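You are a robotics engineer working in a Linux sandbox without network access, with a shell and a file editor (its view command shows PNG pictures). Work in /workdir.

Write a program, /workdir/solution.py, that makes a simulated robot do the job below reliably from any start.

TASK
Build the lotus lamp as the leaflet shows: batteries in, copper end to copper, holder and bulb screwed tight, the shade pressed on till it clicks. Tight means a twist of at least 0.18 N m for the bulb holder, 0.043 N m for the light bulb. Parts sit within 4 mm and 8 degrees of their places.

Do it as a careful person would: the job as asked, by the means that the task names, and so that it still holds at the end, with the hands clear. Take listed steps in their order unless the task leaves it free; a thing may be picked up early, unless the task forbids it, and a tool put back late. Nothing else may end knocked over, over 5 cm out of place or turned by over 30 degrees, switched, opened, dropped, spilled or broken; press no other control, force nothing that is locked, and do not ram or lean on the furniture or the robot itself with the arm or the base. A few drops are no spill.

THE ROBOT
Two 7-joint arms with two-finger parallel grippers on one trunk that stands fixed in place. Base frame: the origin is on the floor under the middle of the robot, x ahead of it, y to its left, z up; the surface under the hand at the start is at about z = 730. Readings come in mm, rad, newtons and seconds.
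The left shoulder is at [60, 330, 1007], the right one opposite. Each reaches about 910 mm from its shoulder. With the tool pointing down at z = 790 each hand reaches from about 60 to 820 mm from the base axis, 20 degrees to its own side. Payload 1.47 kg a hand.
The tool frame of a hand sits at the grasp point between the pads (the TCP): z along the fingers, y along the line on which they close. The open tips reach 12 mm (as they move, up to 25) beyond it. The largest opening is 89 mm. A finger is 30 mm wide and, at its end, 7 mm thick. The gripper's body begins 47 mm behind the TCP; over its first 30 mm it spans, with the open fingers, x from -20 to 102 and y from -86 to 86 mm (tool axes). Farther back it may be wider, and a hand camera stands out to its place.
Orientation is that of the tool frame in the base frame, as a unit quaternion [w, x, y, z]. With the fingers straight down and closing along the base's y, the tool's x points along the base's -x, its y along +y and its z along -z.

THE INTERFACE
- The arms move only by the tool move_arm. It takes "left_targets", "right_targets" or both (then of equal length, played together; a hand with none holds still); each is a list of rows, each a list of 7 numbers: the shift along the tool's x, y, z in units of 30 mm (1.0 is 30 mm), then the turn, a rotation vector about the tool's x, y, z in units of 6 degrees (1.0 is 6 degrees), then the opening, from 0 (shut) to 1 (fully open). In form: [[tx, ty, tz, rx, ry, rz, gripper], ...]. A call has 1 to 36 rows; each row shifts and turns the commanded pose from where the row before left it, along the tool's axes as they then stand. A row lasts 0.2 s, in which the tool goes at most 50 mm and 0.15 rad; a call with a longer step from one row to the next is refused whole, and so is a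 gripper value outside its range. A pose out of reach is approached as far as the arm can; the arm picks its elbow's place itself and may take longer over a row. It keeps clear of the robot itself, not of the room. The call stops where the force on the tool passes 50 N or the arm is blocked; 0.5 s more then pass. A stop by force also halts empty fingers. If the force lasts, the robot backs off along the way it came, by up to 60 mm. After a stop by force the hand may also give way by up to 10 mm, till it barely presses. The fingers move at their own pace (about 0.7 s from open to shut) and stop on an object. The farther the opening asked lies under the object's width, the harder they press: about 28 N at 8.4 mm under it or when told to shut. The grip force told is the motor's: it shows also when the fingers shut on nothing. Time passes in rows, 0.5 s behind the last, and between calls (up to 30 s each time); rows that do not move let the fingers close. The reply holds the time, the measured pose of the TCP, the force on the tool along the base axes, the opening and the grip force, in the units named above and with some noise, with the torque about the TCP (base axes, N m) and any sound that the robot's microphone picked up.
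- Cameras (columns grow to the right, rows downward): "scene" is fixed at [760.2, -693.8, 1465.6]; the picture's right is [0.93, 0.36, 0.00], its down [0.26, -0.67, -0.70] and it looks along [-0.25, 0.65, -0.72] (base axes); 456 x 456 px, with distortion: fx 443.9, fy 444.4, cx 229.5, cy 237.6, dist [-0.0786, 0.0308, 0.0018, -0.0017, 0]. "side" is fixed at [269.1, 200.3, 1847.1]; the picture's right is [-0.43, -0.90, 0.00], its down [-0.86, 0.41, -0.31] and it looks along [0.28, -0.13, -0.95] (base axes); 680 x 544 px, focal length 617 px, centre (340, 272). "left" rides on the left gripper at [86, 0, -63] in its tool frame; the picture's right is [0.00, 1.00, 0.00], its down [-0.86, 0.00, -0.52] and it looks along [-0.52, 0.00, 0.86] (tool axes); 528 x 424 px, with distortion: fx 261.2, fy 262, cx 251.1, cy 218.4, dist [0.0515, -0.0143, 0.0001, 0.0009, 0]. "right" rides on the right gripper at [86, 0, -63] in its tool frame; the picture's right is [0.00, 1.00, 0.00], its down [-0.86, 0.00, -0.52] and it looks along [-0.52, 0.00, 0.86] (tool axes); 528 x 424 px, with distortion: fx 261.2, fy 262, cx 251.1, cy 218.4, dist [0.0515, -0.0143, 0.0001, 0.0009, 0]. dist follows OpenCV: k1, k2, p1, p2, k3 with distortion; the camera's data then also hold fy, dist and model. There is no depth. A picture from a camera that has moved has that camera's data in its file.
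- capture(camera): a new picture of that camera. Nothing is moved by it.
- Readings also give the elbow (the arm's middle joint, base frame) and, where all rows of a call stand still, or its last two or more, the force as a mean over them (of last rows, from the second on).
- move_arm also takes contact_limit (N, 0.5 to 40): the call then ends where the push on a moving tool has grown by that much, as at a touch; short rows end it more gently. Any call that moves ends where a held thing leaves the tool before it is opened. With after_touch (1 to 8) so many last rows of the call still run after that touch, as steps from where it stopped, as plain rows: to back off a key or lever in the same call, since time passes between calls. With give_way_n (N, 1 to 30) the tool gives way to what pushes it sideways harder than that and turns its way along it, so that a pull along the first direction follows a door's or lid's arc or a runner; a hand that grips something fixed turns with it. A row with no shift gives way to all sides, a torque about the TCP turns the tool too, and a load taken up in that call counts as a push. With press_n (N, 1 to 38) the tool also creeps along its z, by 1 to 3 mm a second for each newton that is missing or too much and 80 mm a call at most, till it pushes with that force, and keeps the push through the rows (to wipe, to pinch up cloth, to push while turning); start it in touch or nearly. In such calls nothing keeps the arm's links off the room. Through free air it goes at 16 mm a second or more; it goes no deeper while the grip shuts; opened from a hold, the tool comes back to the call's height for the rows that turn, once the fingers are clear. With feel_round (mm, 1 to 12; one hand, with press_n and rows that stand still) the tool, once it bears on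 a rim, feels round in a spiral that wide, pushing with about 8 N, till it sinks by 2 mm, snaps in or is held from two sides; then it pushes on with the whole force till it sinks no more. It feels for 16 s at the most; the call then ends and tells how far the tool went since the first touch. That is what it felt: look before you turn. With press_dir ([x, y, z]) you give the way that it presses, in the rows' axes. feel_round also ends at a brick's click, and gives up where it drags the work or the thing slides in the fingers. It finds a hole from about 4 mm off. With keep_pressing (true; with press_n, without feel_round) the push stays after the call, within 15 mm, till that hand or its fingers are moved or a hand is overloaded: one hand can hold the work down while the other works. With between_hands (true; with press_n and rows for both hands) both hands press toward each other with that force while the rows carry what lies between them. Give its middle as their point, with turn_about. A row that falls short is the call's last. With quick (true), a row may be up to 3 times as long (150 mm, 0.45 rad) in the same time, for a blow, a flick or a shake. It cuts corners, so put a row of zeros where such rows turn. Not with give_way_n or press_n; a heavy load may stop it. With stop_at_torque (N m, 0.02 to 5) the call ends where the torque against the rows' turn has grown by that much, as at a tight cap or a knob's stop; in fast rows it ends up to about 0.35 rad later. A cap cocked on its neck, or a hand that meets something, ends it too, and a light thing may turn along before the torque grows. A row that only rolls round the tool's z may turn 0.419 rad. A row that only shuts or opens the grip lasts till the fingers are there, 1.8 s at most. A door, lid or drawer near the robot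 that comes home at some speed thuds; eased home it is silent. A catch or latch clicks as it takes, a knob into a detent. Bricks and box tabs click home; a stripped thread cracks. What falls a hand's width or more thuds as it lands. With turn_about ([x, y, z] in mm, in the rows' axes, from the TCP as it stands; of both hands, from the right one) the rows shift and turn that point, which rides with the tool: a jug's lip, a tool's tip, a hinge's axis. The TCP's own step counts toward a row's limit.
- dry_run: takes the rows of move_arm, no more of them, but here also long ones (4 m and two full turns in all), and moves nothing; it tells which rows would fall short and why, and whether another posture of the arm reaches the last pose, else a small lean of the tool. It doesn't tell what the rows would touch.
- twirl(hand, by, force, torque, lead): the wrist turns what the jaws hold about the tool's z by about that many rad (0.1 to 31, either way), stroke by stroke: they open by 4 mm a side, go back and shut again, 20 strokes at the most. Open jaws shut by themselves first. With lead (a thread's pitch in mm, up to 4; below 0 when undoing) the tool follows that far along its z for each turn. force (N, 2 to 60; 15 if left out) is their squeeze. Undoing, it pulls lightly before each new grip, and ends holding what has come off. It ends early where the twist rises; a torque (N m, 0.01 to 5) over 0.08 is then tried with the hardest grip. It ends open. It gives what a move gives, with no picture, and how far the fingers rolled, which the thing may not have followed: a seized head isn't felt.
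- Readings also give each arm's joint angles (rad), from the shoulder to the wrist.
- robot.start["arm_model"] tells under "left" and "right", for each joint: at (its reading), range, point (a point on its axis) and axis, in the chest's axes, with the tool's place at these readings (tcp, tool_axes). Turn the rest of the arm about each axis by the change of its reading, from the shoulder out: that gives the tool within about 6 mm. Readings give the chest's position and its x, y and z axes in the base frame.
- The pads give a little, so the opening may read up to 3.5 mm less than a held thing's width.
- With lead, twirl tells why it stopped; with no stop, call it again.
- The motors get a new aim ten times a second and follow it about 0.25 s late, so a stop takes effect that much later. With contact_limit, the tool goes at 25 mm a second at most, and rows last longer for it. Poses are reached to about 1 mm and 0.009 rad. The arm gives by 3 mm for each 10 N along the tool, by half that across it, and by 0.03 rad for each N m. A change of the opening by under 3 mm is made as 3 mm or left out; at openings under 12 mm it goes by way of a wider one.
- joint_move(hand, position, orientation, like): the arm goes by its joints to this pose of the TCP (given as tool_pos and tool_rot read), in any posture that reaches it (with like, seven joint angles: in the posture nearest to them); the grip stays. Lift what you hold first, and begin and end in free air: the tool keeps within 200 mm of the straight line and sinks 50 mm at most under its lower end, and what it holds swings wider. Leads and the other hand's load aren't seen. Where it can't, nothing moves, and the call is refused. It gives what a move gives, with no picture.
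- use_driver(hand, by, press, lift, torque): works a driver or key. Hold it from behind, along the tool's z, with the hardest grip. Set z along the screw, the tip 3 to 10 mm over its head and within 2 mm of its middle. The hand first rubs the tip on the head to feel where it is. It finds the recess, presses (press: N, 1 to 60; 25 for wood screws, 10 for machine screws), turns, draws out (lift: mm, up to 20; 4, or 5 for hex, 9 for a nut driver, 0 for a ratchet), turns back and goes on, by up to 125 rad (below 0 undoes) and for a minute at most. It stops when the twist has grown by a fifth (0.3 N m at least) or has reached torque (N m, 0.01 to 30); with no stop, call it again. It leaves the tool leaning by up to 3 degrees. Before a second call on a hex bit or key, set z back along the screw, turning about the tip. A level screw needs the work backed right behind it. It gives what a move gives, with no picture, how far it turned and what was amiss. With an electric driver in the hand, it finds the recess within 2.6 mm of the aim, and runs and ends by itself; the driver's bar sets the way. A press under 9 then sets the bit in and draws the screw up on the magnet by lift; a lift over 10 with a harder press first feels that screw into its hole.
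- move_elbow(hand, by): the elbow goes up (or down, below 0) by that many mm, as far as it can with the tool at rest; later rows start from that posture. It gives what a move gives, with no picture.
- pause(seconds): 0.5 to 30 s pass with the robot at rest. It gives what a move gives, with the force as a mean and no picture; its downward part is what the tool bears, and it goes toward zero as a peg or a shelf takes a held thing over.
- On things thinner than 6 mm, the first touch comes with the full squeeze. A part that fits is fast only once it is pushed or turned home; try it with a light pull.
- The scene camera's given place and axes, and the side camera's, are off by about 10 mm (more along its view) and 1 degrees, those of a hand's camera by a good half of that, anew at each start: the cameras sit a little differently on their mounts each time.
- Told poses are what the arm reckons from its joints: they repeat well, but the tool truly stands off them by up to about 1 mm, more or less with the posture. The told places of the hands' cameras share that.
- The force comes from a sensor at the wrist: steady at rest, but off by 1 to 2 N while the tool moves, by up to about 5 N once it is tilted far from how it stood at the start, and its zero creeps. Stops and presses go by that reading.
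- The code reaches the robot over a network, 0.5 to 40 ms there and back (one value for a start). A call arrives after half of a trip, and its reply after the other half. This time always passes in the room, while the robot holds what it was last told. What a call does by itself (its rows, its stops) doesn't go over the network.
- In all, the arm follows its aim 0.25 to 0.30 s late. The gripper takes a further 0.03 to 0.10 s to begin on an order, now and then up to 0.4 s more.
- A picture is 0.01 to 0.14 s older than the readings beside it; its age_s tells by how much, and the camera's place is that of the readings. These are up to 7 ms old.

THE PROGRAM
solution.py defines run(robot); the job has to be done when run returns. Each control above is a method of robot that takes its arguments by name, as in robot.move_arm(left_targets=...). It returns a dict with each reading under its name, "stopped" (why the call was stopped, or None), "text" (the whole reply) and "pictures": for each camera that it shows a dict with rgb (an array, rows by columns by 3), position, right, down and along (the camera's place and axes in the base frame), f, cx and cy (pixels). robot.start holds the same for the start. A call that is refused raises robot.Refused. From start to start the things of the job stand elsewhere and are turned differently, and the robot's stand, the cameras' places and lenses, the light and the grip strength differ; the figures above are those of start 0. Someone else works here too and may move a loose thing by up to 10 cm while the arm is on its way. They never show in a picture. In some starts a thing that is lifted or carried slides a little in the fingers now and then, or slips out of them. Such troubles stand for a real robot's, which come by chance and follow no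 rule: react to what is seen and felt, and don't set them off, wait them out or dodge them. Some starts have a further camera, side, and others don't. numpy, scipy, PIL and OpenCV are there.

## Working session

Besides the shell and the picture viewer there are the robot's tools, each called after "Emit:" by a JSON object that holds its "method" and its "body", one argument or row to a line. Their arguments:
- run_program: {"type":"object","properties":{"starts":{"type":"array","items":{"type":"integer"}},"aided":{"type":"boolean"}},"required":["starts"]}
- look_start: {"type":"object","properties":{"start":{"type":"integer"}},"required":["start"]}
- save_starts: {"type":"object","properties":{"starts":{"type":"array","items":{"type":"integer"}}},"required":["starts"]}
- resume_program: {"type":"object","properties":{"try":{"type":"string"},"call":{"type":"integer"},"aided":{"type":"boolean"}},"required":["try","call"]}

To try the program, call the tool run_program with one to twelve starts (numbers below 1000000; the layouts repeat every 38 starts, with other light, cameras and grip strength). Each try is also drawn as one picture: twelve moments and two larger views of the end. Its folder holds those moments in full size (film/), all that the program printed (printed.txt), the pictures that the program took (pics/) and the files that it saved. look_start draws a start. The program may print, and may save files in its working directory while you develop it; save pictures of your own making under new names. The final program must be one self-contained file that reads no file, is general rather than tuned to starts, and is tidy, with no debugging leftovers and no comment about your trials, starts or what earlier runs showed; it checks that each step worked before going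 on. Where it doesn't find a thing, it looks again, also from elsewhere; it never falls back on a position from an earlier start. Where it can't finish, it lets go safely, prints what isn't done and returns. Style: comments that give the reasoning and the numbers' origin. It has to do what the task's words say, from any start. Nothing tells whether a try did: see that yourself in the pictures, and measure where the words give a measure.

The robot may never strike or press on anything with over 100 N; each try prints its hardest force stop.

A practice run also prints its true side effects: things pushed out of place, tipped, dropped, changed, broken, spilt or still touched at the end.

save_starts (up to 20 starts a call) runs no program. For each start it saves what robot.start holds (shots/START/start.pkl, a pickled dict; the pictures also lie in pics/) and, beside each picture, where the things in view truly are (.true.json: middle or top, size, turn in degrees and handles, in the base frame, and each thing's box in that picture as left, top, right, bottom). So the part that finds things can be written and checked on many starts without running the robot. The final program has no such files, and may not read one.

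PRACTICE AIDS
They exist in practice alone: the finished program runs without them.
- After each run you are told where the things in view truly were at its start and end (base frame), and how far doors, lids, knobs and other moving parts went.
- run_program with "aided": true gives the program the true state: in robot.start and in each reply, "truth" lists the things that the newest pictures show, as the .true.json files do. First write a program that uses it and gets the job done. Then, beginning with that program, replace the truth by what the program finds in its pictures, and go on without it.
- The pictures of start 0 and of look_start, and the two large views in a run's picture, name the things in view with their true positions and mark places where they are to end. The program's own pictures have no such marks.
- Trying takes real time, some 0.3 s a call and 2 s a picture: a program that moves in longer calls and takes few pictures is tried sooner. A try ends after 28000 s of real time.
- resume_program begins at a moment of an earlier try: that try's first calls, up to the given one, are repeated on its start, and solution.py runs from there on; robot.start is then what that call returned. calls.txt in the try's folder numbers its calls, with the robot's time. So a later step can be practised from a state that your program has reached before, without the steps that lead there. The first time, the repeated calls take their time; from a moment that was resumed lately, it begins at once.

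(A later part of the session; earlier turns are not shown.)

View /workdir/tmp/a.png

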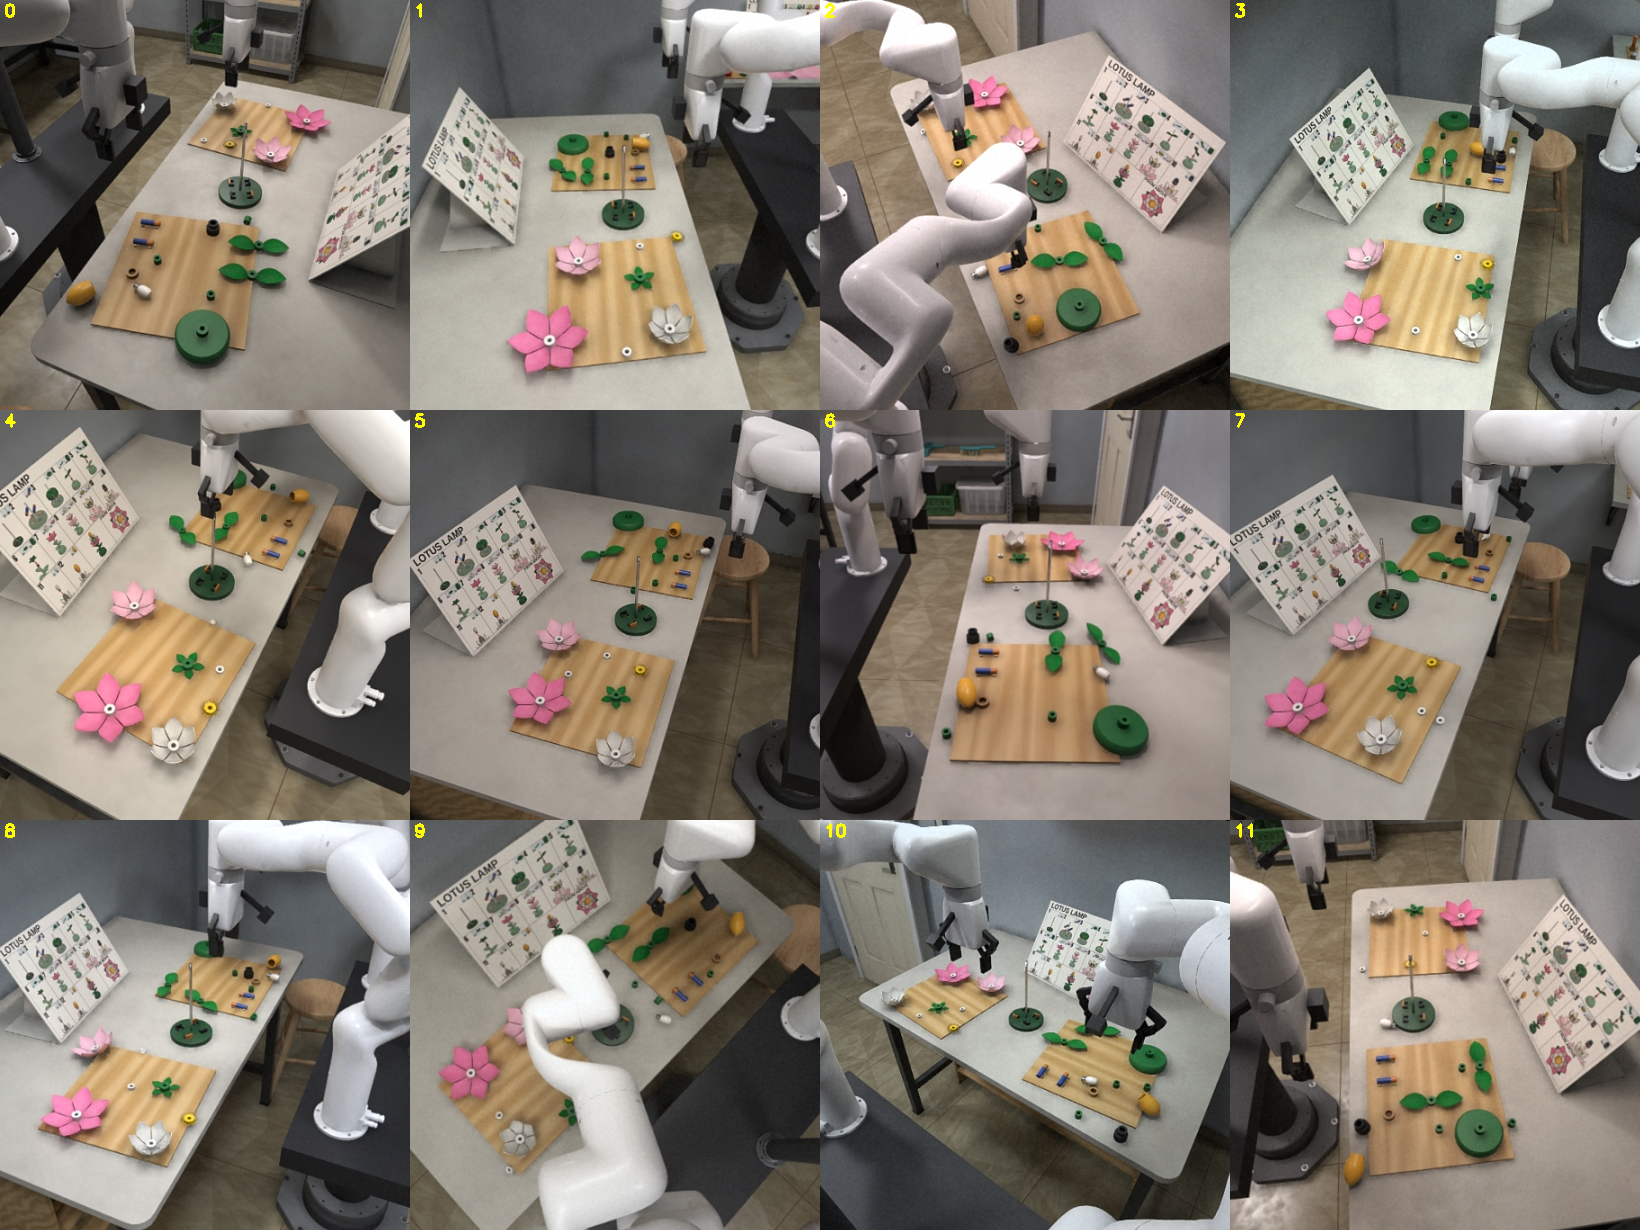

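View /workdir/tmp/b.png

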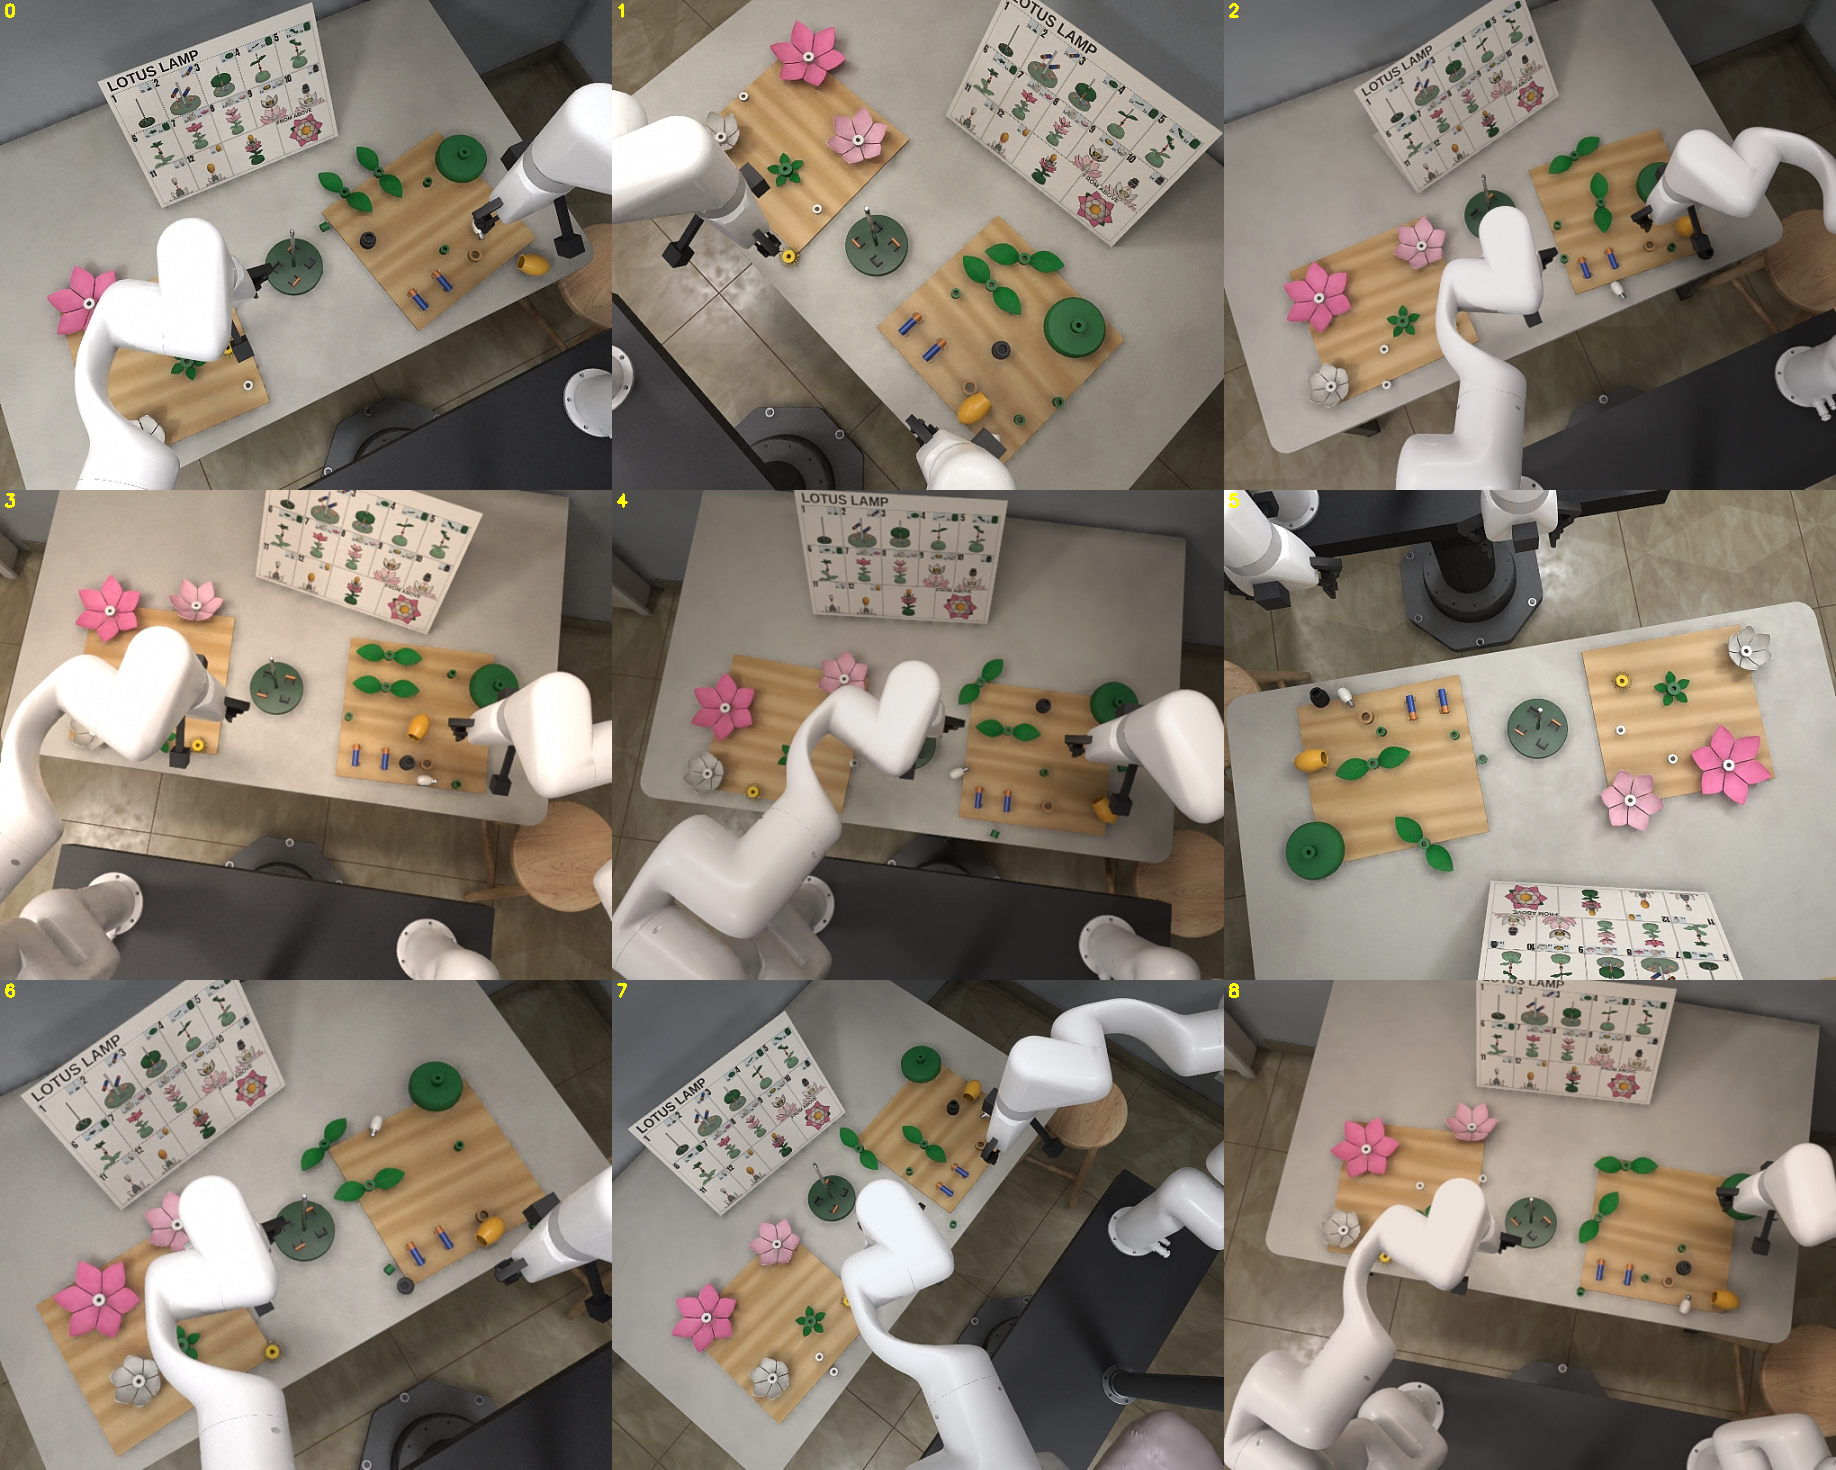

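View /workdir/tmp/c.png

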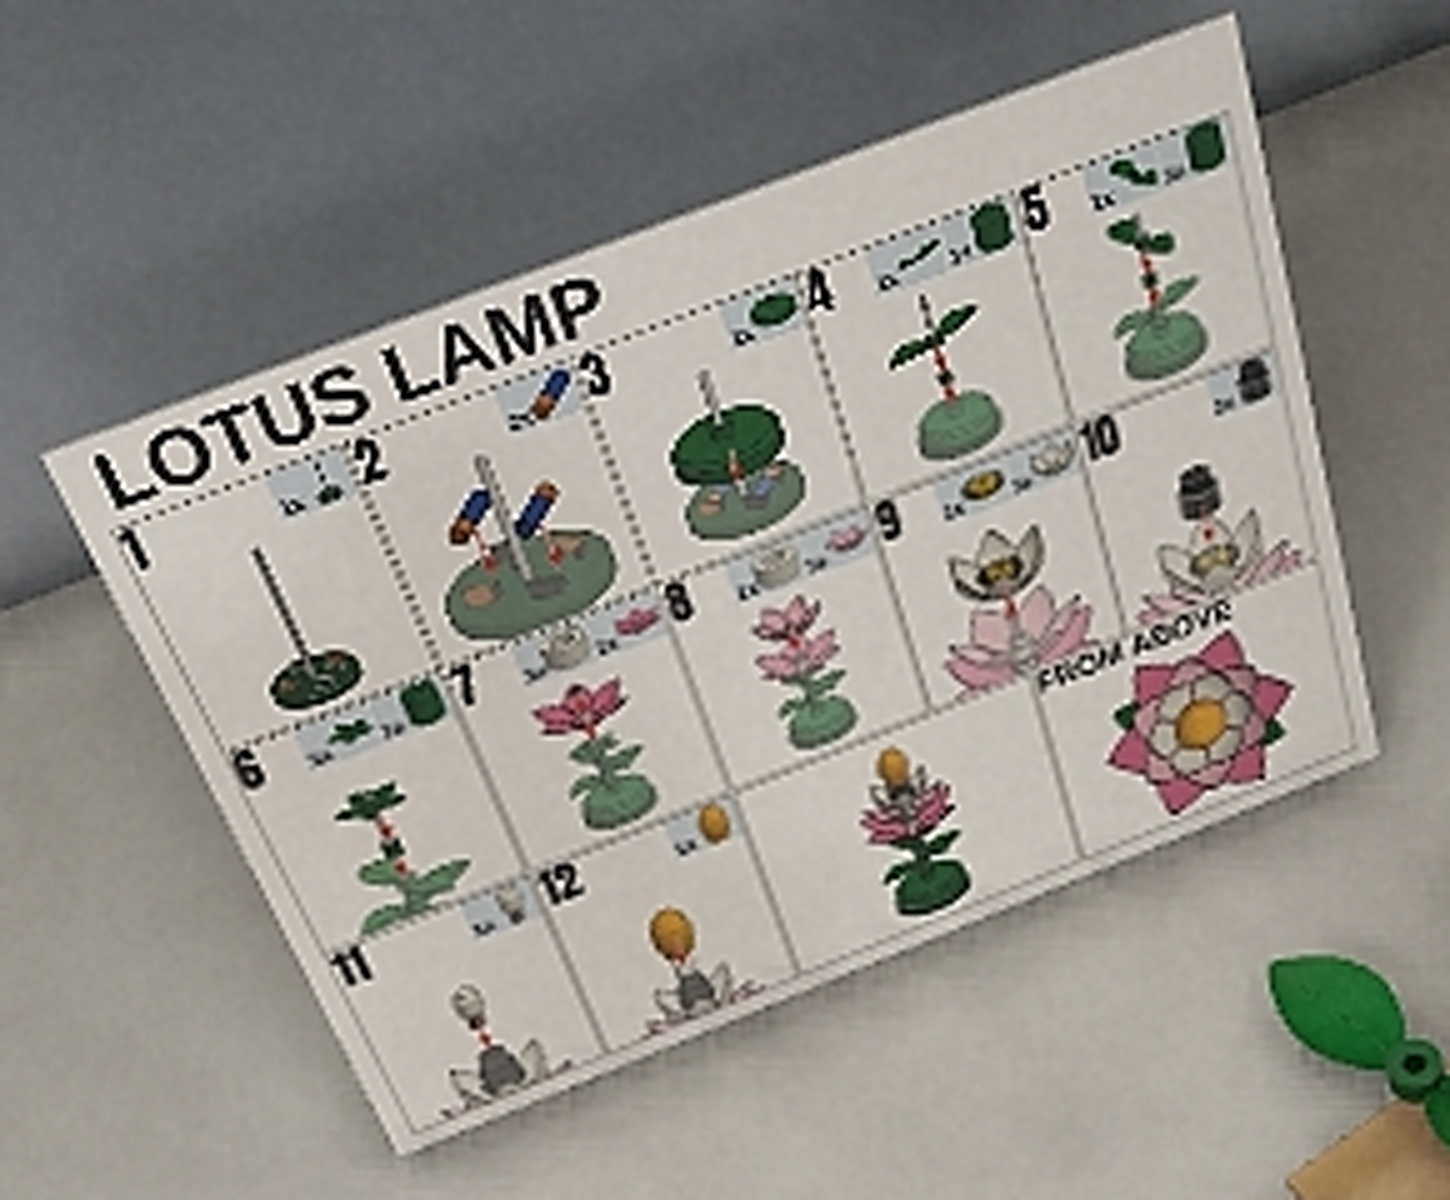

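```bash
cd /workdir; cat > tab.py <<'EOF'
import json,glob,collections,pickle
import numpy as np
T={}
for s in range(38):
    th={}
    for f in glob.glob(f'shots/{s}/pics/*.true.json'):
        for t in json.load(open(f))['things']:
            th[(t['name'],tuple(t['centre']))]=t
    T[s]=list(th.values())
by=collections.defaultdict(list)
for s in T:
    for t in T[s]: by[t['name']].append((s,t))
for n,l in by.items():
    c=np.array([t['centre'] for s,t in l])
    print(n,len(l),c.min(0),c.max(0),set(tuple(t['size']) for s,t in l),collections.Counter(t['tilt'] for s,t in l), set(k for s,t in l for k in t))
for s in range(38):
    d=pickle.load(open(f'shots/{s}/start.pkl','rb'))
    f=[t for t in T[s] if t['name']=='lamp foot'][0]
    print(s,f['centre'],f['yaw'],f['foot_top_z'],d['left_tool_pos'],d['right_tool_pos'],d['chest position'],list(d['pictures']), d['pictures']['left']['f'],d['pictures']['left']['rgb'].shape, d['pictures']['right']['f'])
EOF
python3 tab.py
```

```text
lamp foot 38 [426. -28. 844.] [729. 198. 844.] {(120.0, 120.0, 228.0)} Counter({0: 38}) {'centre', 'yaw', 'tilt', 'box', 'size', 'foot_top_z', 'name'}
battery 76 [ 340. -234.  743.] [566.  31. 743.] {(14.0, 14.0, 50.0)} Counter({90: 76}) {'centre', 'yaw', 'tilt', 'box', 'size', 'foot_top_z', 'name'}
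foot cover 38 [ 542. -459.  754.] [ 819. -210.  756.] {(111.0, 108.0, 40.0)} Counter({0: 16, 5: 12, 4: 6, 6: 4}) {'centre', 'yaw', 'tilt', 'box', 'size', 'foot_top_z', 'name'}
stem sleeve 114 [ 263. -439.  738.] [773.  67. 744.] {(18.0, 18.0, 16.0)} Counter({0: 96, 90: 15, 26: 2, 28: 1}) {'centre', 'yaw', 'tilt', 'box', 'size', 'foot_top_z', 'name'}
leaf pair 76 [ 500. -374.  738.] [820.  29. 743.] {(153.0, 42.0, 15.0)} Counter({0: 63, 22: 3, 21: 3, 10: 3, 11: 1, 19: 1, 1: 1, 12: 1}) {'centre', 'yaw', 'tilt', 'box', 'size', 'foot_top_z', 'name'}
calyx 38 [321. 241. 743.] [621. 625. 743.] {(70.0, 74.0, 14.0)} Counter({0: 38}) {'centre', 'yaw', 'tilt', 'box', 'size', 'foot_top_z', 'name'}
large petal tier 38 [469. 343. 747.] [814. 637. 752.] {(161.0, 139.0, 31.0)} Counter({0: 37, 11: 1}) {'centre', 'yaw', 'tilt', 'box', 'size', 'foot_top_z', 'name'}
spacer 76 [297. 116. 734.] [722. 656. 740.] {(18.0, 18.0, 9.0)} Counter({0: 69, 35: 1, 46: 1, 31: 1, 30: 1, 38: 1, 36: 1, 41: 1}) {'centre', 'yaw', 'tilt', 'box', 'size', 'foot_top_z', 'name'}
medium petal tier 38 [572. 144. 751.] [788. 426. 757.] {(123.0, 107.0, 41.0)} Counter({0: 33, 19: 1, 20: 1, 2: 1, 6: 1, 18: 1}) {'centre', 'yaw', 'tilt', 'box', 'size', 'foot_top_z', 'name'}
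small petal tier 38 [312. 363. 758.] [589. 646. 758.] {(92.0, 82.0, 45.0)} Counter({0: 38}) {'centre', 'yaw', 'tilt', 'box', 'size', 'foot_top_z', 'name'}
stamen crown 38 [287. 111. 735.] [678. 498. 741.] {(43.0, 43.0, 10.0)} Counter({0: 32, 13: 2, 10: 1, 2: 1, 17: 1, 15: 1}) {'centre', 'yaw', 'tilt', 'box', 'size', 'foot_top_z', 'name'}
0 [555.0, 79.0, 844.0] 114.0 [730.0, 958.0] [482.7, 228.8, 1000.6] [408.7, -216.4, 1070.0] [0.1, 0.1, 1006.8] ['scene', 'right', 'left', 'side'] 261.2 (424, 528, 3) 261.2
1 [589.0, 160.0, 844.0] 88.0 [730.0, 958.0] [441.0, 251.3, 998.4] [419.8, -194.1, 1016.2] [-0.1, -0.1, 1007.0] ['scene', 'right', 'left', 'side'] 261.2 (424, 528, 3) 261.2
2 [664.0, 141.0, 844.0] -68.0 [730.0, 958.0] [427.8, 176.4, 1023.3] [438.4, -147.9, 987.7] [0.0, 0.0, 1007.2] ['scene', 'right', 'left', 'side'] 261.2 (424, 528, 3) 261.2
3 [568.0, 64.0, 844.0] 83.0 [730.0, 958.0] [436.9, 153.4, 1058.9] [471.0, -331.9, 999.9] [0.1, -0.0, 1007.0] ['scene', 'right', 'left', 'side'] 261.2 (424, 528, 3) 261.2
4 [442.0, 151.0, 844.0] 88.0 [730.0, 958.0] [441.7, 137.7, 982.0] [424.1, -186.1, 1055.1] [-0.1, -0.0, 1007.0] ['scene', 'right', 'left', 'side'] 261.2 (424, 528, 3) 261.2
5 [616.0, 97.0, 844.0] 47.0 [730.0, 958.0] [376.9, 106.1, 1069.1] [401.5, -229.2, 1072.7] [0.2, -0.0, 1007.0] ['scene', 'right', 'left', 'side'] 261.2 (424, 528, 3) 261.2
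6 [635.0, 95.0, 844.0] -89.0 [730.0, 958.0] [592.9, 236.6, 979.4] [373.4, -118.2, 1073.0] [-0.1, 0.0, 1007.0] ['scene', 'right', 'left', 'side'] 261.2 (424, 528, 3) 261.2
7 [713.0, 57.0, 844.0] -80.0 [730.0, 958.0] [448.1, 117.9, 1050.5] [418.5, -196.6, 1028.3] [-0.0, 0.1, 1007.3] ['scene', 'right', 'left', 'side'] 261.2 (424, 528, 3) 261.2
8 [520.0, 156.0, 844.0] 56.0 [730.0, 958.0] [397.5, 237.7, 1082.9] [567.1, -263.7, 1008.3] [0.1, -0.1, 1007.1] ['scene', 'right', 'left', 'side'] 261.2 (424, 528, 3) 261.2
9 [426.0, 52.0, 844.0] -168.0 [730.0, 958.0] [444.0, 130.7, 997.7] [491.0, -210.4, 993.8] [0.0, 0.1, 1007.0] ['scene', 'right', 'left', 'side'] 261.2 (424, 528, 3) 261.2
10 [669.0, 198.0, 844.0] -98.0 [730.0, 958.0] [425.0, 183.3, 1070.0] [421.9, -190.2, 1032.4] [0.0, -0.1, 1007.2] ['scene', 'right', 'left', 'side'] 261.2 (424, 528, 3) 261.2
11 [573.0, -28.0, 844.0] 87.0 [730.0, 958.0] [386.5, 63.5, 1084.4] [384.6, -352.4, 1074.8] [0.1, -0.1, 1006.9] ['scene', 'right', 'left', 'side'] 261.2 (424, 528, 3) 261.2
12 [585.0, 196.0, 844.0] -130.0 [730.0, 958.0] [470.0, 393.0, 1035.9] [458.4, -61.1, 1021.5] [-0.0, 0.0, 1006.8] ['scene', 'right', 'left', 'side'] 261.2 (424, 528, 3) 261.2
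13 [617.0, 90.0, 844.0] -144.0 [730.0, 958.0] [437.4, 150.8, 1064.4] [385.7, -256.2, 1086.1] [0.1, -0.1, 1007.2] ['scene', 'right', 'left', 'side'] 261.2 (424, 528, 3) 261.2
14 [707.0, 79.0, 844.0] -79.0 [730.0, 958.0] [437.5, 150.5, 1054.6] [405.4, -223.4, 1067.3] [-0.2, -0.1, 1006.9] ['scene', 'right', 'left', 'side'] 261.2 (424, 528, 3) 261.2
15 [568.0, 52.0, 844.0] -169.0 [730.0, 958.0] [455.9, 79.5, 1017.8] [506.0, -326.6, 981.1] [-0.0, 0.1, 1007.1] ['scene', 'right', 'left', 'side'] 261.2 (424, 528, 3) 261.2
16 [606.0, 1.0, 844.0] -63.0 [730.0, 958.0] [457.5, 67.4, 996.1] [434.0, -253.6, 1025.8] [0.0, 0.0, 1007.0] ['scene', 'right', 'left', 'side'] 261.2 (424, 528, 3) 261.2
17 [559.0, 121.0, 844.0] 20.0 [730.0, 958.0] [430.8, 168.6, 1066.9] [422.4, -188.8, 1083.0] [0.0, -0.0, 1006.8] ['scene', 'right', 'left', 'side'] 261.2 (424, 528, 3) 261.2
18 [580.0, 177.0, 844.0] -18.0 [730.0, 958.0] [415.6, 203.6, 1072.6] [439.3, -147.0, 1054.5] [0.0, 0.0, 1007.1] ['scene', 'right', 'left', 'side'] 261.2 (424, 528, 3) 261.2
19 [549.0, 98.0, 844.0] 7.0 [730.0, 958.0] [428.6, 175.0, 1073.1] [439.5, -145.4, 1029.0] [-0.0, -0.3, 1006.8] ['scene', 'right', 'left', 'side'] 261.2 (424, 528, 3) 261.2
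20 [571.0, 13.0, 844.0] 109.0 [730.0, 958.0] [391.0, 28.2, 1058.0] [467.4, -386.6, 1080.0] [-0.2, 0.2, 1007.3] ['scene', 'right', 'left', 'side'] 261.2 (424, 528, 3) 261.2
21 [552.0, 149.0, 844.0] 10.0 [730.0, 958.0] [424.5, 184.3, 1059.4] [432.2, -165.0, 1023.6] [-0.0, 0.1, 1006.9] ['scene', 'right', 'left', 'side'] 261.2 (424, 528, 3) 261.2
22 [549.0, 1.0, 844.0] -69.0 [730.0, 958.0] [380.4, 93.8, 1060.1] [389.4, -250.1, 1086.1] [0.0, -0.0, 1006.7] ['scene', 'right', 'left', 'side'] 261.2 (424, 528, 3) 261.2
23 [584.0, 175.0, 844.0] -47.0 [730.0, 958.0] [386.5, 254.3, 1086.1] [456.9, -72.8, 1029.3] [0.1, 0.1, 1006.9] ['scene', 'right', 'left', 'side'] 261.2 (424, 528, 3) 261.2
24 [661.0, 174.0, 844.0] 25.0 [730.0, 958.0] [475.1, 244.5, 985.7] [590.5, -198.7, 984.8] [0.1, 0.1, 1007.0] ['scene', 'right', 'left', 'side'] 261.2 (424, 528, 3) 261.2
25 [553.0, 87.0, 844.0] -94.0 [730.0, 958.0] [446.9, 121.0, 1021.9] [546.8, -338.8, 1012.2] [-0.1, -0.2, 1006.9] ['scene', 'right', 'left', 'side'] 261.2 (424, 528, 3) 261.2
26 [637.0, -14.0, 844.0] -178.0 [730.0, 958.0] [459.8, 54.0, 1016.4] [446.2, -360.3, 1015.9] [-0.2, -0.0, 1007.0] ['scene', 'right', 'left', 'side'] 261.2 (424, 528, 3) 261.2
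27 [629.0, 103.0, 844.0] -122.0 [730.0, 958.0] [433.8, 161.1, 1070.2] [404.0, -226.2, 1053.8] [-0.2, -0.0, 1007.0] ['scene', 'right', 'left', 'side'] 261.2 (424, 528, 3) 261.2
28 [500.0, 148.0, 844.0] -66.0 [730.0, 958.0] [436.6, 152.4, 1012.5] [410.9, -211.4, 1019.9] [-0.0, 0.1, 1007.0] ['scene', 'right', 'left', 'side'] 261.2 (424, 528, 3) 261.2
29 [632.0, 49.0, 844.0] 27.0 [730.0, 958.0] [446.9, 119.7, 1006.1] [405.5, -223.5, 1027.9] [0.1, -0.1, 1006.9] ['scene', 'right', 'left', 'side'] 261.2 (424, 528, 3) 261.2
30 [512.0, 49.0, 844.0] 132.0 [730.0, 958.0] [375.0, 111.8, 1077.5] [433.9, -301.2, 1038.2] [-0.1, 0.1, 1007.0] ['scene', 'right', 'left', 'side'] 261.2 (424, 528, 3) 261.2
31 [549.0, -14.0, 844.0] 101.0 [730.0, 958.0] [448.9, 112.1, 1003.3] [368.3, -280.6, 1084.3] [0.0, 0.1, 1007.0] ['scene', 'right', 'left', 'side'] 261.2 (424, 528, 3) 261.2
32 [473.0, 148.0, 844.0] 5.0 [730.0, 958.0] [423.7, 186.9, 1060.9] [449.5, -110.5, 1014.7] [-0.1, -0.0, 1007.2] ['scene', 'right', 'left', 'side'] 261.2 (424, 528, 3) 261.2
33 [556.0, 61.0, 844.0] 138.0 [730.0, 958.0] [438.4, 148.9, 1031.1] [389.9, -249.5, 1086.7] [-0.1, -0.0, 1007.1] ['scene', 'right', 'left', 'side'] 261.2 (424, 528, 3) 261.2
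34 [686.0, 90.0, 844.0] -147.0 [730.0, 958.0] [489.3, 213.0, 976.9] [407.1, -220.0, 1086.6] [-0.1, 0.1, 1007.0] ['scene', 'right', 'left', 'side'] 261.2 (424, 528, 3) 261.2
35 [729.0, 20.0, 844.0] -13.0 [730.0, 958.0] [443.4, 132.5, 1053.3] [517.2, -325.1, 997.3] [-0.1, 0.1, 1007.0] ['scene', 'right', 'left', 'side'] 261.2 (424, 528, 3) 261.2
36 [519.0, 145.0, 844.0] 169.0 [730.0, 958.0] [443.5, 281.4, 993.7] [452.7, -98.1, 1012.7] [0.1, -0.1, 1006.8] ['scene', 'right', 'left', 'side'] 261.2 (424, 528, 3) 261.2
37 [626.0, 19.0, 844.0] -82.0 [730.0, 958.0] [445.6, 124.0, 1029.7] [377.1, -268.2, 1081.9] [0.1, 0.1, 1006.9] ['scene', 'right', 'left', 'side'] 261.2 (424, 528, 3) 261.2
```

Emit:
{"method": "look_start", "body": {
  "start": 5
}}

```text
clock: 0.0
left_tool_pos: [376.9, 106.1, 1069.1]
left_tool_rot: [0.0, 0.0, 1.0, 0.0]
left_wrist_force: [0.0, 0.0, 0.0]
left_wrist_torque: [0.0, 0.0, 0.0]
left_finger_gap: 88.9
left_finger_force: 0.0
left_joint angles: [0.771, -0.311, -0.131, 2.061, -0.04, 1.388, -2.489]
left_elbow: [36.0, 363.2, 1301.9]
right_tool_pos: [401.5, -229.2, 1072.7]
right_tool_rot: [0.0, -0.001, 1.0, -0.001]
right_wrist_force: [0.0, 0.0, 0.0]
right_wrist_torque: [0.0, 0.0, 0.0]
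right_finger_gap: 88.9
right_finger_force: 0.0
right_joint angles: [1.349, -0.653, -0.763, 2.119, -0.435, 1.531, -2.424]
right_elbow: [63.2, -482.0, 1262.8]
chest position: [0.2, -0.0, 1007.0]
chest axes: [[1.0, 0.0004, 0.0], [-0.0004, 1.0, 0.0], [0.0, 0.0, 1.0]]
pictures: runs/003_start5/pics/000_scene.png, runs/003_start5/pics/000_right.png, runs/003_start5/pics/000_left.png, runs/003_start5/pics/000_side.png
```

View /workdir/runs/003_start5/pics/000_side.png

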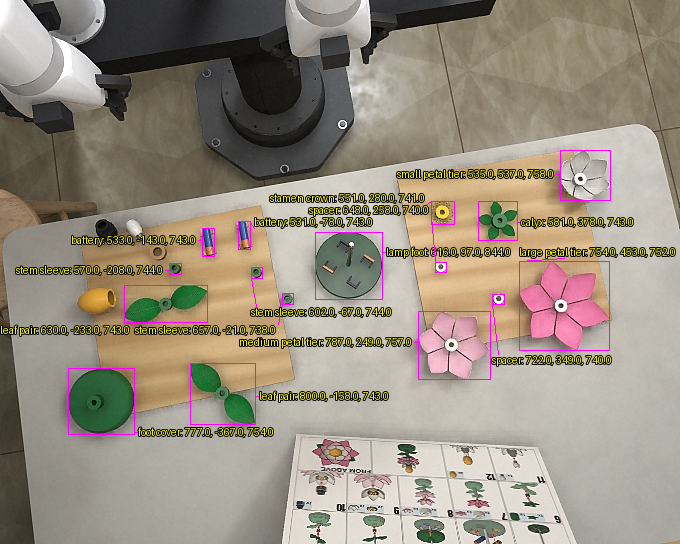

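```bash
cd /workdir; ls -R runs; python3 - <<'EOF'
exec(open('tab.py').read().split('by=')[0])
for s in T:
    print(s,[(t['name'],t['centre'],t['tilt'],t['yaw']) for t in T[s] if t['tilt'] not in (0,) and t['name']!='battery'])
EOF
```

```text
runs:
003_start5

runs/003_start5:
pics

runs/003_start5/pics:
000_left.json
000_left.png
000_right.json
000_right.png
000_scene.json
000_scene.png
000_side.json
000_side.png
0 [('leaf pair', [657.0, -90.0, 743.0], 11, 23.0), ('stem sleeve', [606.0, -17.0, 738.0], 90, -177.0)]
1 [('stamen crown', [455.0, 261.0, 738.0], 10, 102.0)]
2 [('spacer', [397.0, 490.0, 738.0], 35, 152.0)]
3 [('foot cover', [638.0, -420.0, 756.0], 6, 71.0), ('medium petal tier', [733.0, 273.0, 753.0], 19, -83.0)]
4 [('foot cover', [592.0, -310.0, 754.0], 4, -176.0), ('stem sleeve', [449.0, -337.0, 738.0], 90, 18.0), ('stem sleeve', [263.0, -64.0, 738.0], 90, 73.0), ('spacer', [381.0, 272.0, 739.0], 46, 171.0)]
5 [('foot cover', [777.0, -367.0, 754.0], 4, -159.0)]
6 [('foot cover', [771.0, -292.0, 755.0], 5, 126.0), ('stem sleeve', [488.0, -10.0, 738.0], 90, 14.0), ('leaf pair', [770.0, -28.0, 740.0], 19, 115.0), ('stamen crown', [461.0, 258.0, 741.0], 2, -159.0)]
7 [('foot cover', [767.0, -388.0, 755.0], 5, -106.0), ('leaf pair', [743.0, -90.0, 741.0], 22, -11.0)]
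8 [('foot cover', [668.0, -320.0, 754.0], 5, -56.0), ('stem sleeve', [382.0, 17.0, 741.0], 28, -116.0), ('medium petal tier', [724.0, 335.0, 753.0], 20, -80.0), ('spacer', [604.0, 287.0, 738.0], 31, -29.0)]
9 [('foot cover', [603.0, -409.0, 754.0], 5, -58.0), ('stem sleeve', [383.0, -84.0, 738.0], 90, 2.0), ('spacer', [343.0, 502.0, 738.0], 30, 13.0), ('stamen crown', [480.0, 162.0, 740.0], 17, 173.0)]
10 []
11 []
12 [('stem sleeve', [376.0, 67.0, 738.0], 90, -92.0), ('leaf pair', [721.0, -55.0, 741.0], 21, 50.0)]
13 [('foot cover', [761.0, -337.0, 754.0], 5, 125.0), ('leaf pair', [771.0, -74.0, 741.0], 22, 106.0), ('stem sleeve', [546.0, -384.0, 738.0], 90, 174.0)]
14 [('foot cover', [756.0, -323.0, 755.0], 5, -26.0), ('leaf pair', [769.0, -123.0, 742.0], 10, 8.0)]
15 [('stamen crown', [464.0, 188.0, 739.0], 13, -28.0)]
16 [('foot cover', [631.0, -459.0, 755.0], 5, 149.0), ('stem sleeve', [456.0, -113.0, 738.0], 90, -7.0), ('medium petal tier', [679.0, 169.0, 751.0], 2, 4.0)]
17 [('foot cover', [650.0, -366.0, 754.0], 4, -142.0), ('leaf pair', [675.0, -93.0, 738.0], 1, -59.0)]
18 [('foot cover', [652.0, -264.0, 754.0], 5, 118.0), ('stem sleeve', [327.0, -232.0, 738.0], 90, 94.0), ('leaf pair', [673.0, -63.0, 742.0], 10, 175.0)]
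19 [('foot cover', [681.0, -304.0, 755.0], 6, 169.0), ('stem sleeve', [386.0, -92.0, 741.0], 26, -142.0)]
20 [('foot cover', [657.0, -455.0, 754.0], 4, 49.0), ('spacer', [391.0, 129.0, 739.0], 38, -26.0)]
21 [('medium petal tier', [677.0, 304.0, 752.0], 6, 98.0)]
22 []
23 [('spacer', [588.0, 656.0, 739.0], 36, 158.0), ('stamen crown', [430.0, 333.0, 739.0], 13, 125.0)]
24 [('foot cover', [775.0, -257.0, 754.0], 4, 37.0)]
25 [('leaf pair', [718.0, -111.0, 742.0], 12, -146.0), ('stem sleeve', [373.0, -106.0, 738.0], 90, 95.0), ('stem sleeve', [375.0, -210.0, 738.0], 90, -94.0)]
26 [('stem sleeve', [494.0, -115.0, 738.0], 90, -172.0)]
27 [('stem sleeve', [610.0, -27.0, 738.0], 90, 178.0), ('large petal tier', [814.0, 470.0, 747.0], 11, -176.0)]
28 [('foot cover', [675.0, -283.0, 755.0], 5, -103.0)]
29 [('stem sleeve', [428.0, -243.0, 738.0], 90, -86.0)]
30 [('foot cover', [590.0, -413.0, 754.0], 4, 127.0), ('leaf pair', [619.0, -181.0, 741.0], 21, 111.0)]
31 [('stamen crown', [363.0, 111.0, 739.0], 15, -7.0)]
32 [('foot cover', [622.0, -272.0, 755.0], 5, -106.0), ('stem sleeve', [634.0, -58.0, 738.0], 90, -97.0), ('leaf pair', [621.0, -129.0, 742.0], 10, 164.0)]
33 [('foot cover', [628.0, -413.0, 756.0], 6, 167.0), ('leaf pair', [770.0, -174.0, 741.0], 21, -53.0), ('medium petal tier', [775.0, 186.0, 753.0], 18, 151.0)]
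34 [('foot cover', [765.0, -305.0, 755.0], 5, -68.0)]
35 [('foot cover', [809.0, -407.0, 754.0], 5, 66.0), ('stem sleeve', [555.0, -81.0, 741.0], 26, -74.0)]
36 [('foot cover', [655.0, -307.0, 755.0], 6, -138.0)]
37 [('leaf pair', [768.0, -156.0, 741.0], 22, 101.0), ('spacer', [491.0, 116.0, 739.0], 41, 119.0)]
```

```bash
cd /workdir; cat > geo.py <<'EOF'
import numpy as np, cv2, json, pickle
def cam(d):
    return d
def ray(c,uv):
    uv=np.asarray(uv,float).reshape(-1,1,2)
    K=np.array([[c['f'],0,c['cx']],[0,c.get('fy',c['f']),c['cy']],[0,0,1]])
    n=cv2.undistortPoints(uv,K,np.array(c.get('dist',[0]*5),float)).reshape(-1,2)
    R=np.array([c['right'],c['down'],c['along']]).T
    d=np.c_[n,np.ones(len(n))]@R.T
    return d/np.linalg.norm(d,axis=1)[:,None]
def onz(c,uv,z):
    d=ray(c,uv); p=np.array(c['position'])
    return p+d*((z-p[2])/d[:,2])[:,None]
def tri(obs):
    A=np.zeros((3,3)); b=np.zeros(3)
    for c,uv in obs:
        d=ray(c,uv)[0]; M=np.eye(3)-np.outer(d,d); A+=M; b+=M@np.array(c['position'])
    return np.linalg.solve(A,b)
def proj(c,P):
    P=np.asarray(P,float).reshape(-1,3)
    R=np.array([c['right'],c['down'],c['along']])
    q=(P-np.array(c['position']))@R.T
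    K=np.array([[c['f'],0,c['cx']],[0,c.get('fy',c['f']),c['cy']],[0,0,1]])
    return cv2.projectPoints(q,np.zeros(3),np.zeros(3),K,np.array(c.get('dist',[0]*5),float))[0].reshape(-1,2)
EOF
python3 - <<'EOF'
from geo import *
d=pickle.load(open('shots/0/start.pkl','rb'))['pictures']
print(onz(d['side'],[(180,231),(376,150)],731))
print(onz(d['right'],[(284,309)],731), onz(d['left'],[(283,313)],731))
print(tri([(d['side'],(347,3)),(d['scene'],(378,160))]))
for z in (900,950,980,1000): print(onz(d['side'],[(108,90),(347,3)],z))
d=pickle.load(open('shots/4/start.pkl','rb'))['pictures']
print(onz(d['side'],[((813-612)/.9,(613-490)/.9),((996-612)/.9,(623-490)/.9)],731))
print(tri([(d['side'],((1008-612)/.9,(500-490)/.9)),(d['scene'],(80/.9,(428-410)/.9))]))
EOF
```

```text
[[ 806.77221934  288.90216007  731.        ]
 [ 801.50778956 -134.10598595  731.        ]]
[[ 803.82962994 -141.76250187  731.        ]] [[807.40513833 289.18634891 731.        ]]
[ 807.59363778  -98.50181795 1102.50591049]
[[1034.29967623  294.89331318  900.        ]
 [1022.57942901 -172.84815096  900.        ]]
[[ 993.90269195  289.89947339  950.        ]
 [ 982.80118865 -153.14863924  950.        ]]
[[ 969.66450139  286.90316952  980.        ]
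 [ 958.93424443 -141.32893221  980.        ]]
[[ 953.50570767  284.90563361 1000.        ]
 [ 943.02294828 -133.44912752 1000.        ]]
[[722.71558771 426.637877   731.        ]
 [752.76662526 -15.90097707 731.        ]]
[ 909.42262516   24.21265245 1011.87219367]
```

```bash
cd /workdir; mkdir -p dev; cat > dev/lib0.py <<'EOF'
import numpy as np, cv2, pickle
from scipy.spatial.transform import Rotation as Rot
np.set_printoptions(precision=2, suppress=True, linewidth=150)
DOWN=np.diag([-1.,1.,-1.])
def rz(d): return Rot.from_euler('z',d,degrees=True).as_matrix()
def ry(d): return Rot.from_euler('y',d,degrees=True).as_matrix()
def rx(d): return Rot.from_euler('x',d,degrees=True).as_matrix()
def tool(yaw=0,lean=0): return rz(yaw)@ry(-lean)@DOWN
def q2R(q): return Rot.from_quat([q[1],q[2],q[3],q[0]]).as_matrix()
def R2q(R):
    q=Rot.from_matrix(R).as_quat(); return [float(q[3]),float(q[0]),float(q[1]),float(q[2])]
CAM=np.array([86.,0,-63])
class Bot:
    def __init__(s,robot):
        s.r=robot; s.last=dict(robot.start); s.grip={'left':1.,'right':1.}; s.n=0
    def upd(s,rep):
        s.last.update(rep); return rep
    def pose(s,h): return np.array(s.last[h+'_tool_pos'],float), q2R(s.last[h+'_tool_rot'])
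    def rows(s,h,p,R,g=None,step=45,rstep=0.14,p0=None,R0=None):
        if p0 is None: p0,R0=s.pose(h)
        if g is None: g=s.grip[h]
        p=np.array(p,float)
        rv=Rot.from_matrix(R0.T@R).as_rotvec()
        n=max(1,int(np.ceil(max(np.linalg.norm(p-p0)/step,np.linalg.norm(rv)/rstep))))
        out=[]
        for i in range(n):
            Ri=R0@Rot.from_rotvec(rv*i/n).as_matrix()
            out.append([float(v) for v in list(Ri.T@(p-p0)/n/30)+list(np.degrees(rv)/n/6)+[g]])
        return out
    def go(s,h,p=None,R=None,g=None,step=45,rstep=0.14,still=0,**kw):
        p0,R0=s.pose(h)
        if p is None: p=p0
        if R is None: R=R0
        if g is not None: s.grip[h]=g
        rows=s.rows(h,p,R,None,step,rstep)+[[0,0,0,0,0,0,s.grip[h]]]*still
        while rows:
            rep=s.upd(s.r.move_arm(**{h+'_targets':rows[:36]},**kw)); rows=rows[36:]
            if rep['stopped']: break
        p1,R1=s.pose(h)
        print('go',h,np.array(p),'err',p1-p,'%.2f'%np.degrees(Rot.from_matrix(R.T@R1).magnitude()),'F',rep[h+'_wrist_force'],'gap',rep[h+'_finger_gap'],rep[h+'_finger_force'],'stop',rep['stopped'],'pics',list(rep.get('pictures',{})),'t',rep['clock'], [l for l in rep['text'].split('\n') if 'sound' in l.lower() or 'hear' in l.lower()])
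        return rep
    def camto(s,h,c,R,**kw): return s.go(h,np.array(c)-R@CAM,R,**kw)
    def cap(s,h):
        rep=s.r.capture(camera=h); return rep['pictures'][h]
EOF
cat > dev/e1.py <<'EOF'
def run(robot):
    b=Bot(robot)
    n=np.array([-0.866,0,0.5]); up=np.array([0.5,0,0.866])
    b.go('right',[380,-330,1070])
    R=tool(0,29)
    rep=b.go('left',[600,228,1050],R)
    print(rep['text']); print(rep.keys())
    for v in (215,130,50):
        ys=(240,160,80,0,-80) if v!=130 else (-80,0,80,160,240)
        for y in ys:
            P=np.array([805,y,731])+up*v
            b.camto('left',P+n*140,R)
            b.cap('left')
    b.go('left',[500,228,1050],tool())
EOF
cat dev/lib0.py dev/e1.py > solution.py
```

```text
(no output)
```

```bash
cd /workdir; cat > dev/e1.py <<'EOF'
def run(robot):
    b=Bot(robot)
    n=np.array([-0.866,0,0.5]); up=np.array([0.5,0,0.866])
    b.go('right',[380,-330,1070])
    R=tool(0,29)
    rep=b.go('left',[600,228,1050],R)
    print(rep['text']); print(rep.keys())
    for v,ys in ((215,(240,160,80)),(130,(80,160,240)),(50,(240,160,80))):
        for y in ys:
            P=np.array([805,y,731])+up*v
            b.camto('left',P+n*140,R)
            b.cap('left')
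    b.go('left',[760,300,1050],R)
    b.go('left',[450,330,1050],tool())
    b.go('right',[600,-228,1050],R)
    for v,ys in ((215,(-80,0)),(130,(0,-80)),(50,(-80,0))):
        for y in ys:
            P=np.array([805,y,731])+up*v
            b.camto('right',P+n*140,R)
            b.cap('right')
    b.go('right',[760,-200,1050],R)
    b.go('right',[450,-300,1050],tool())
EOF
cat dev/lib0.py dev/e1.py > solution.py
```

```text
(no output)
```

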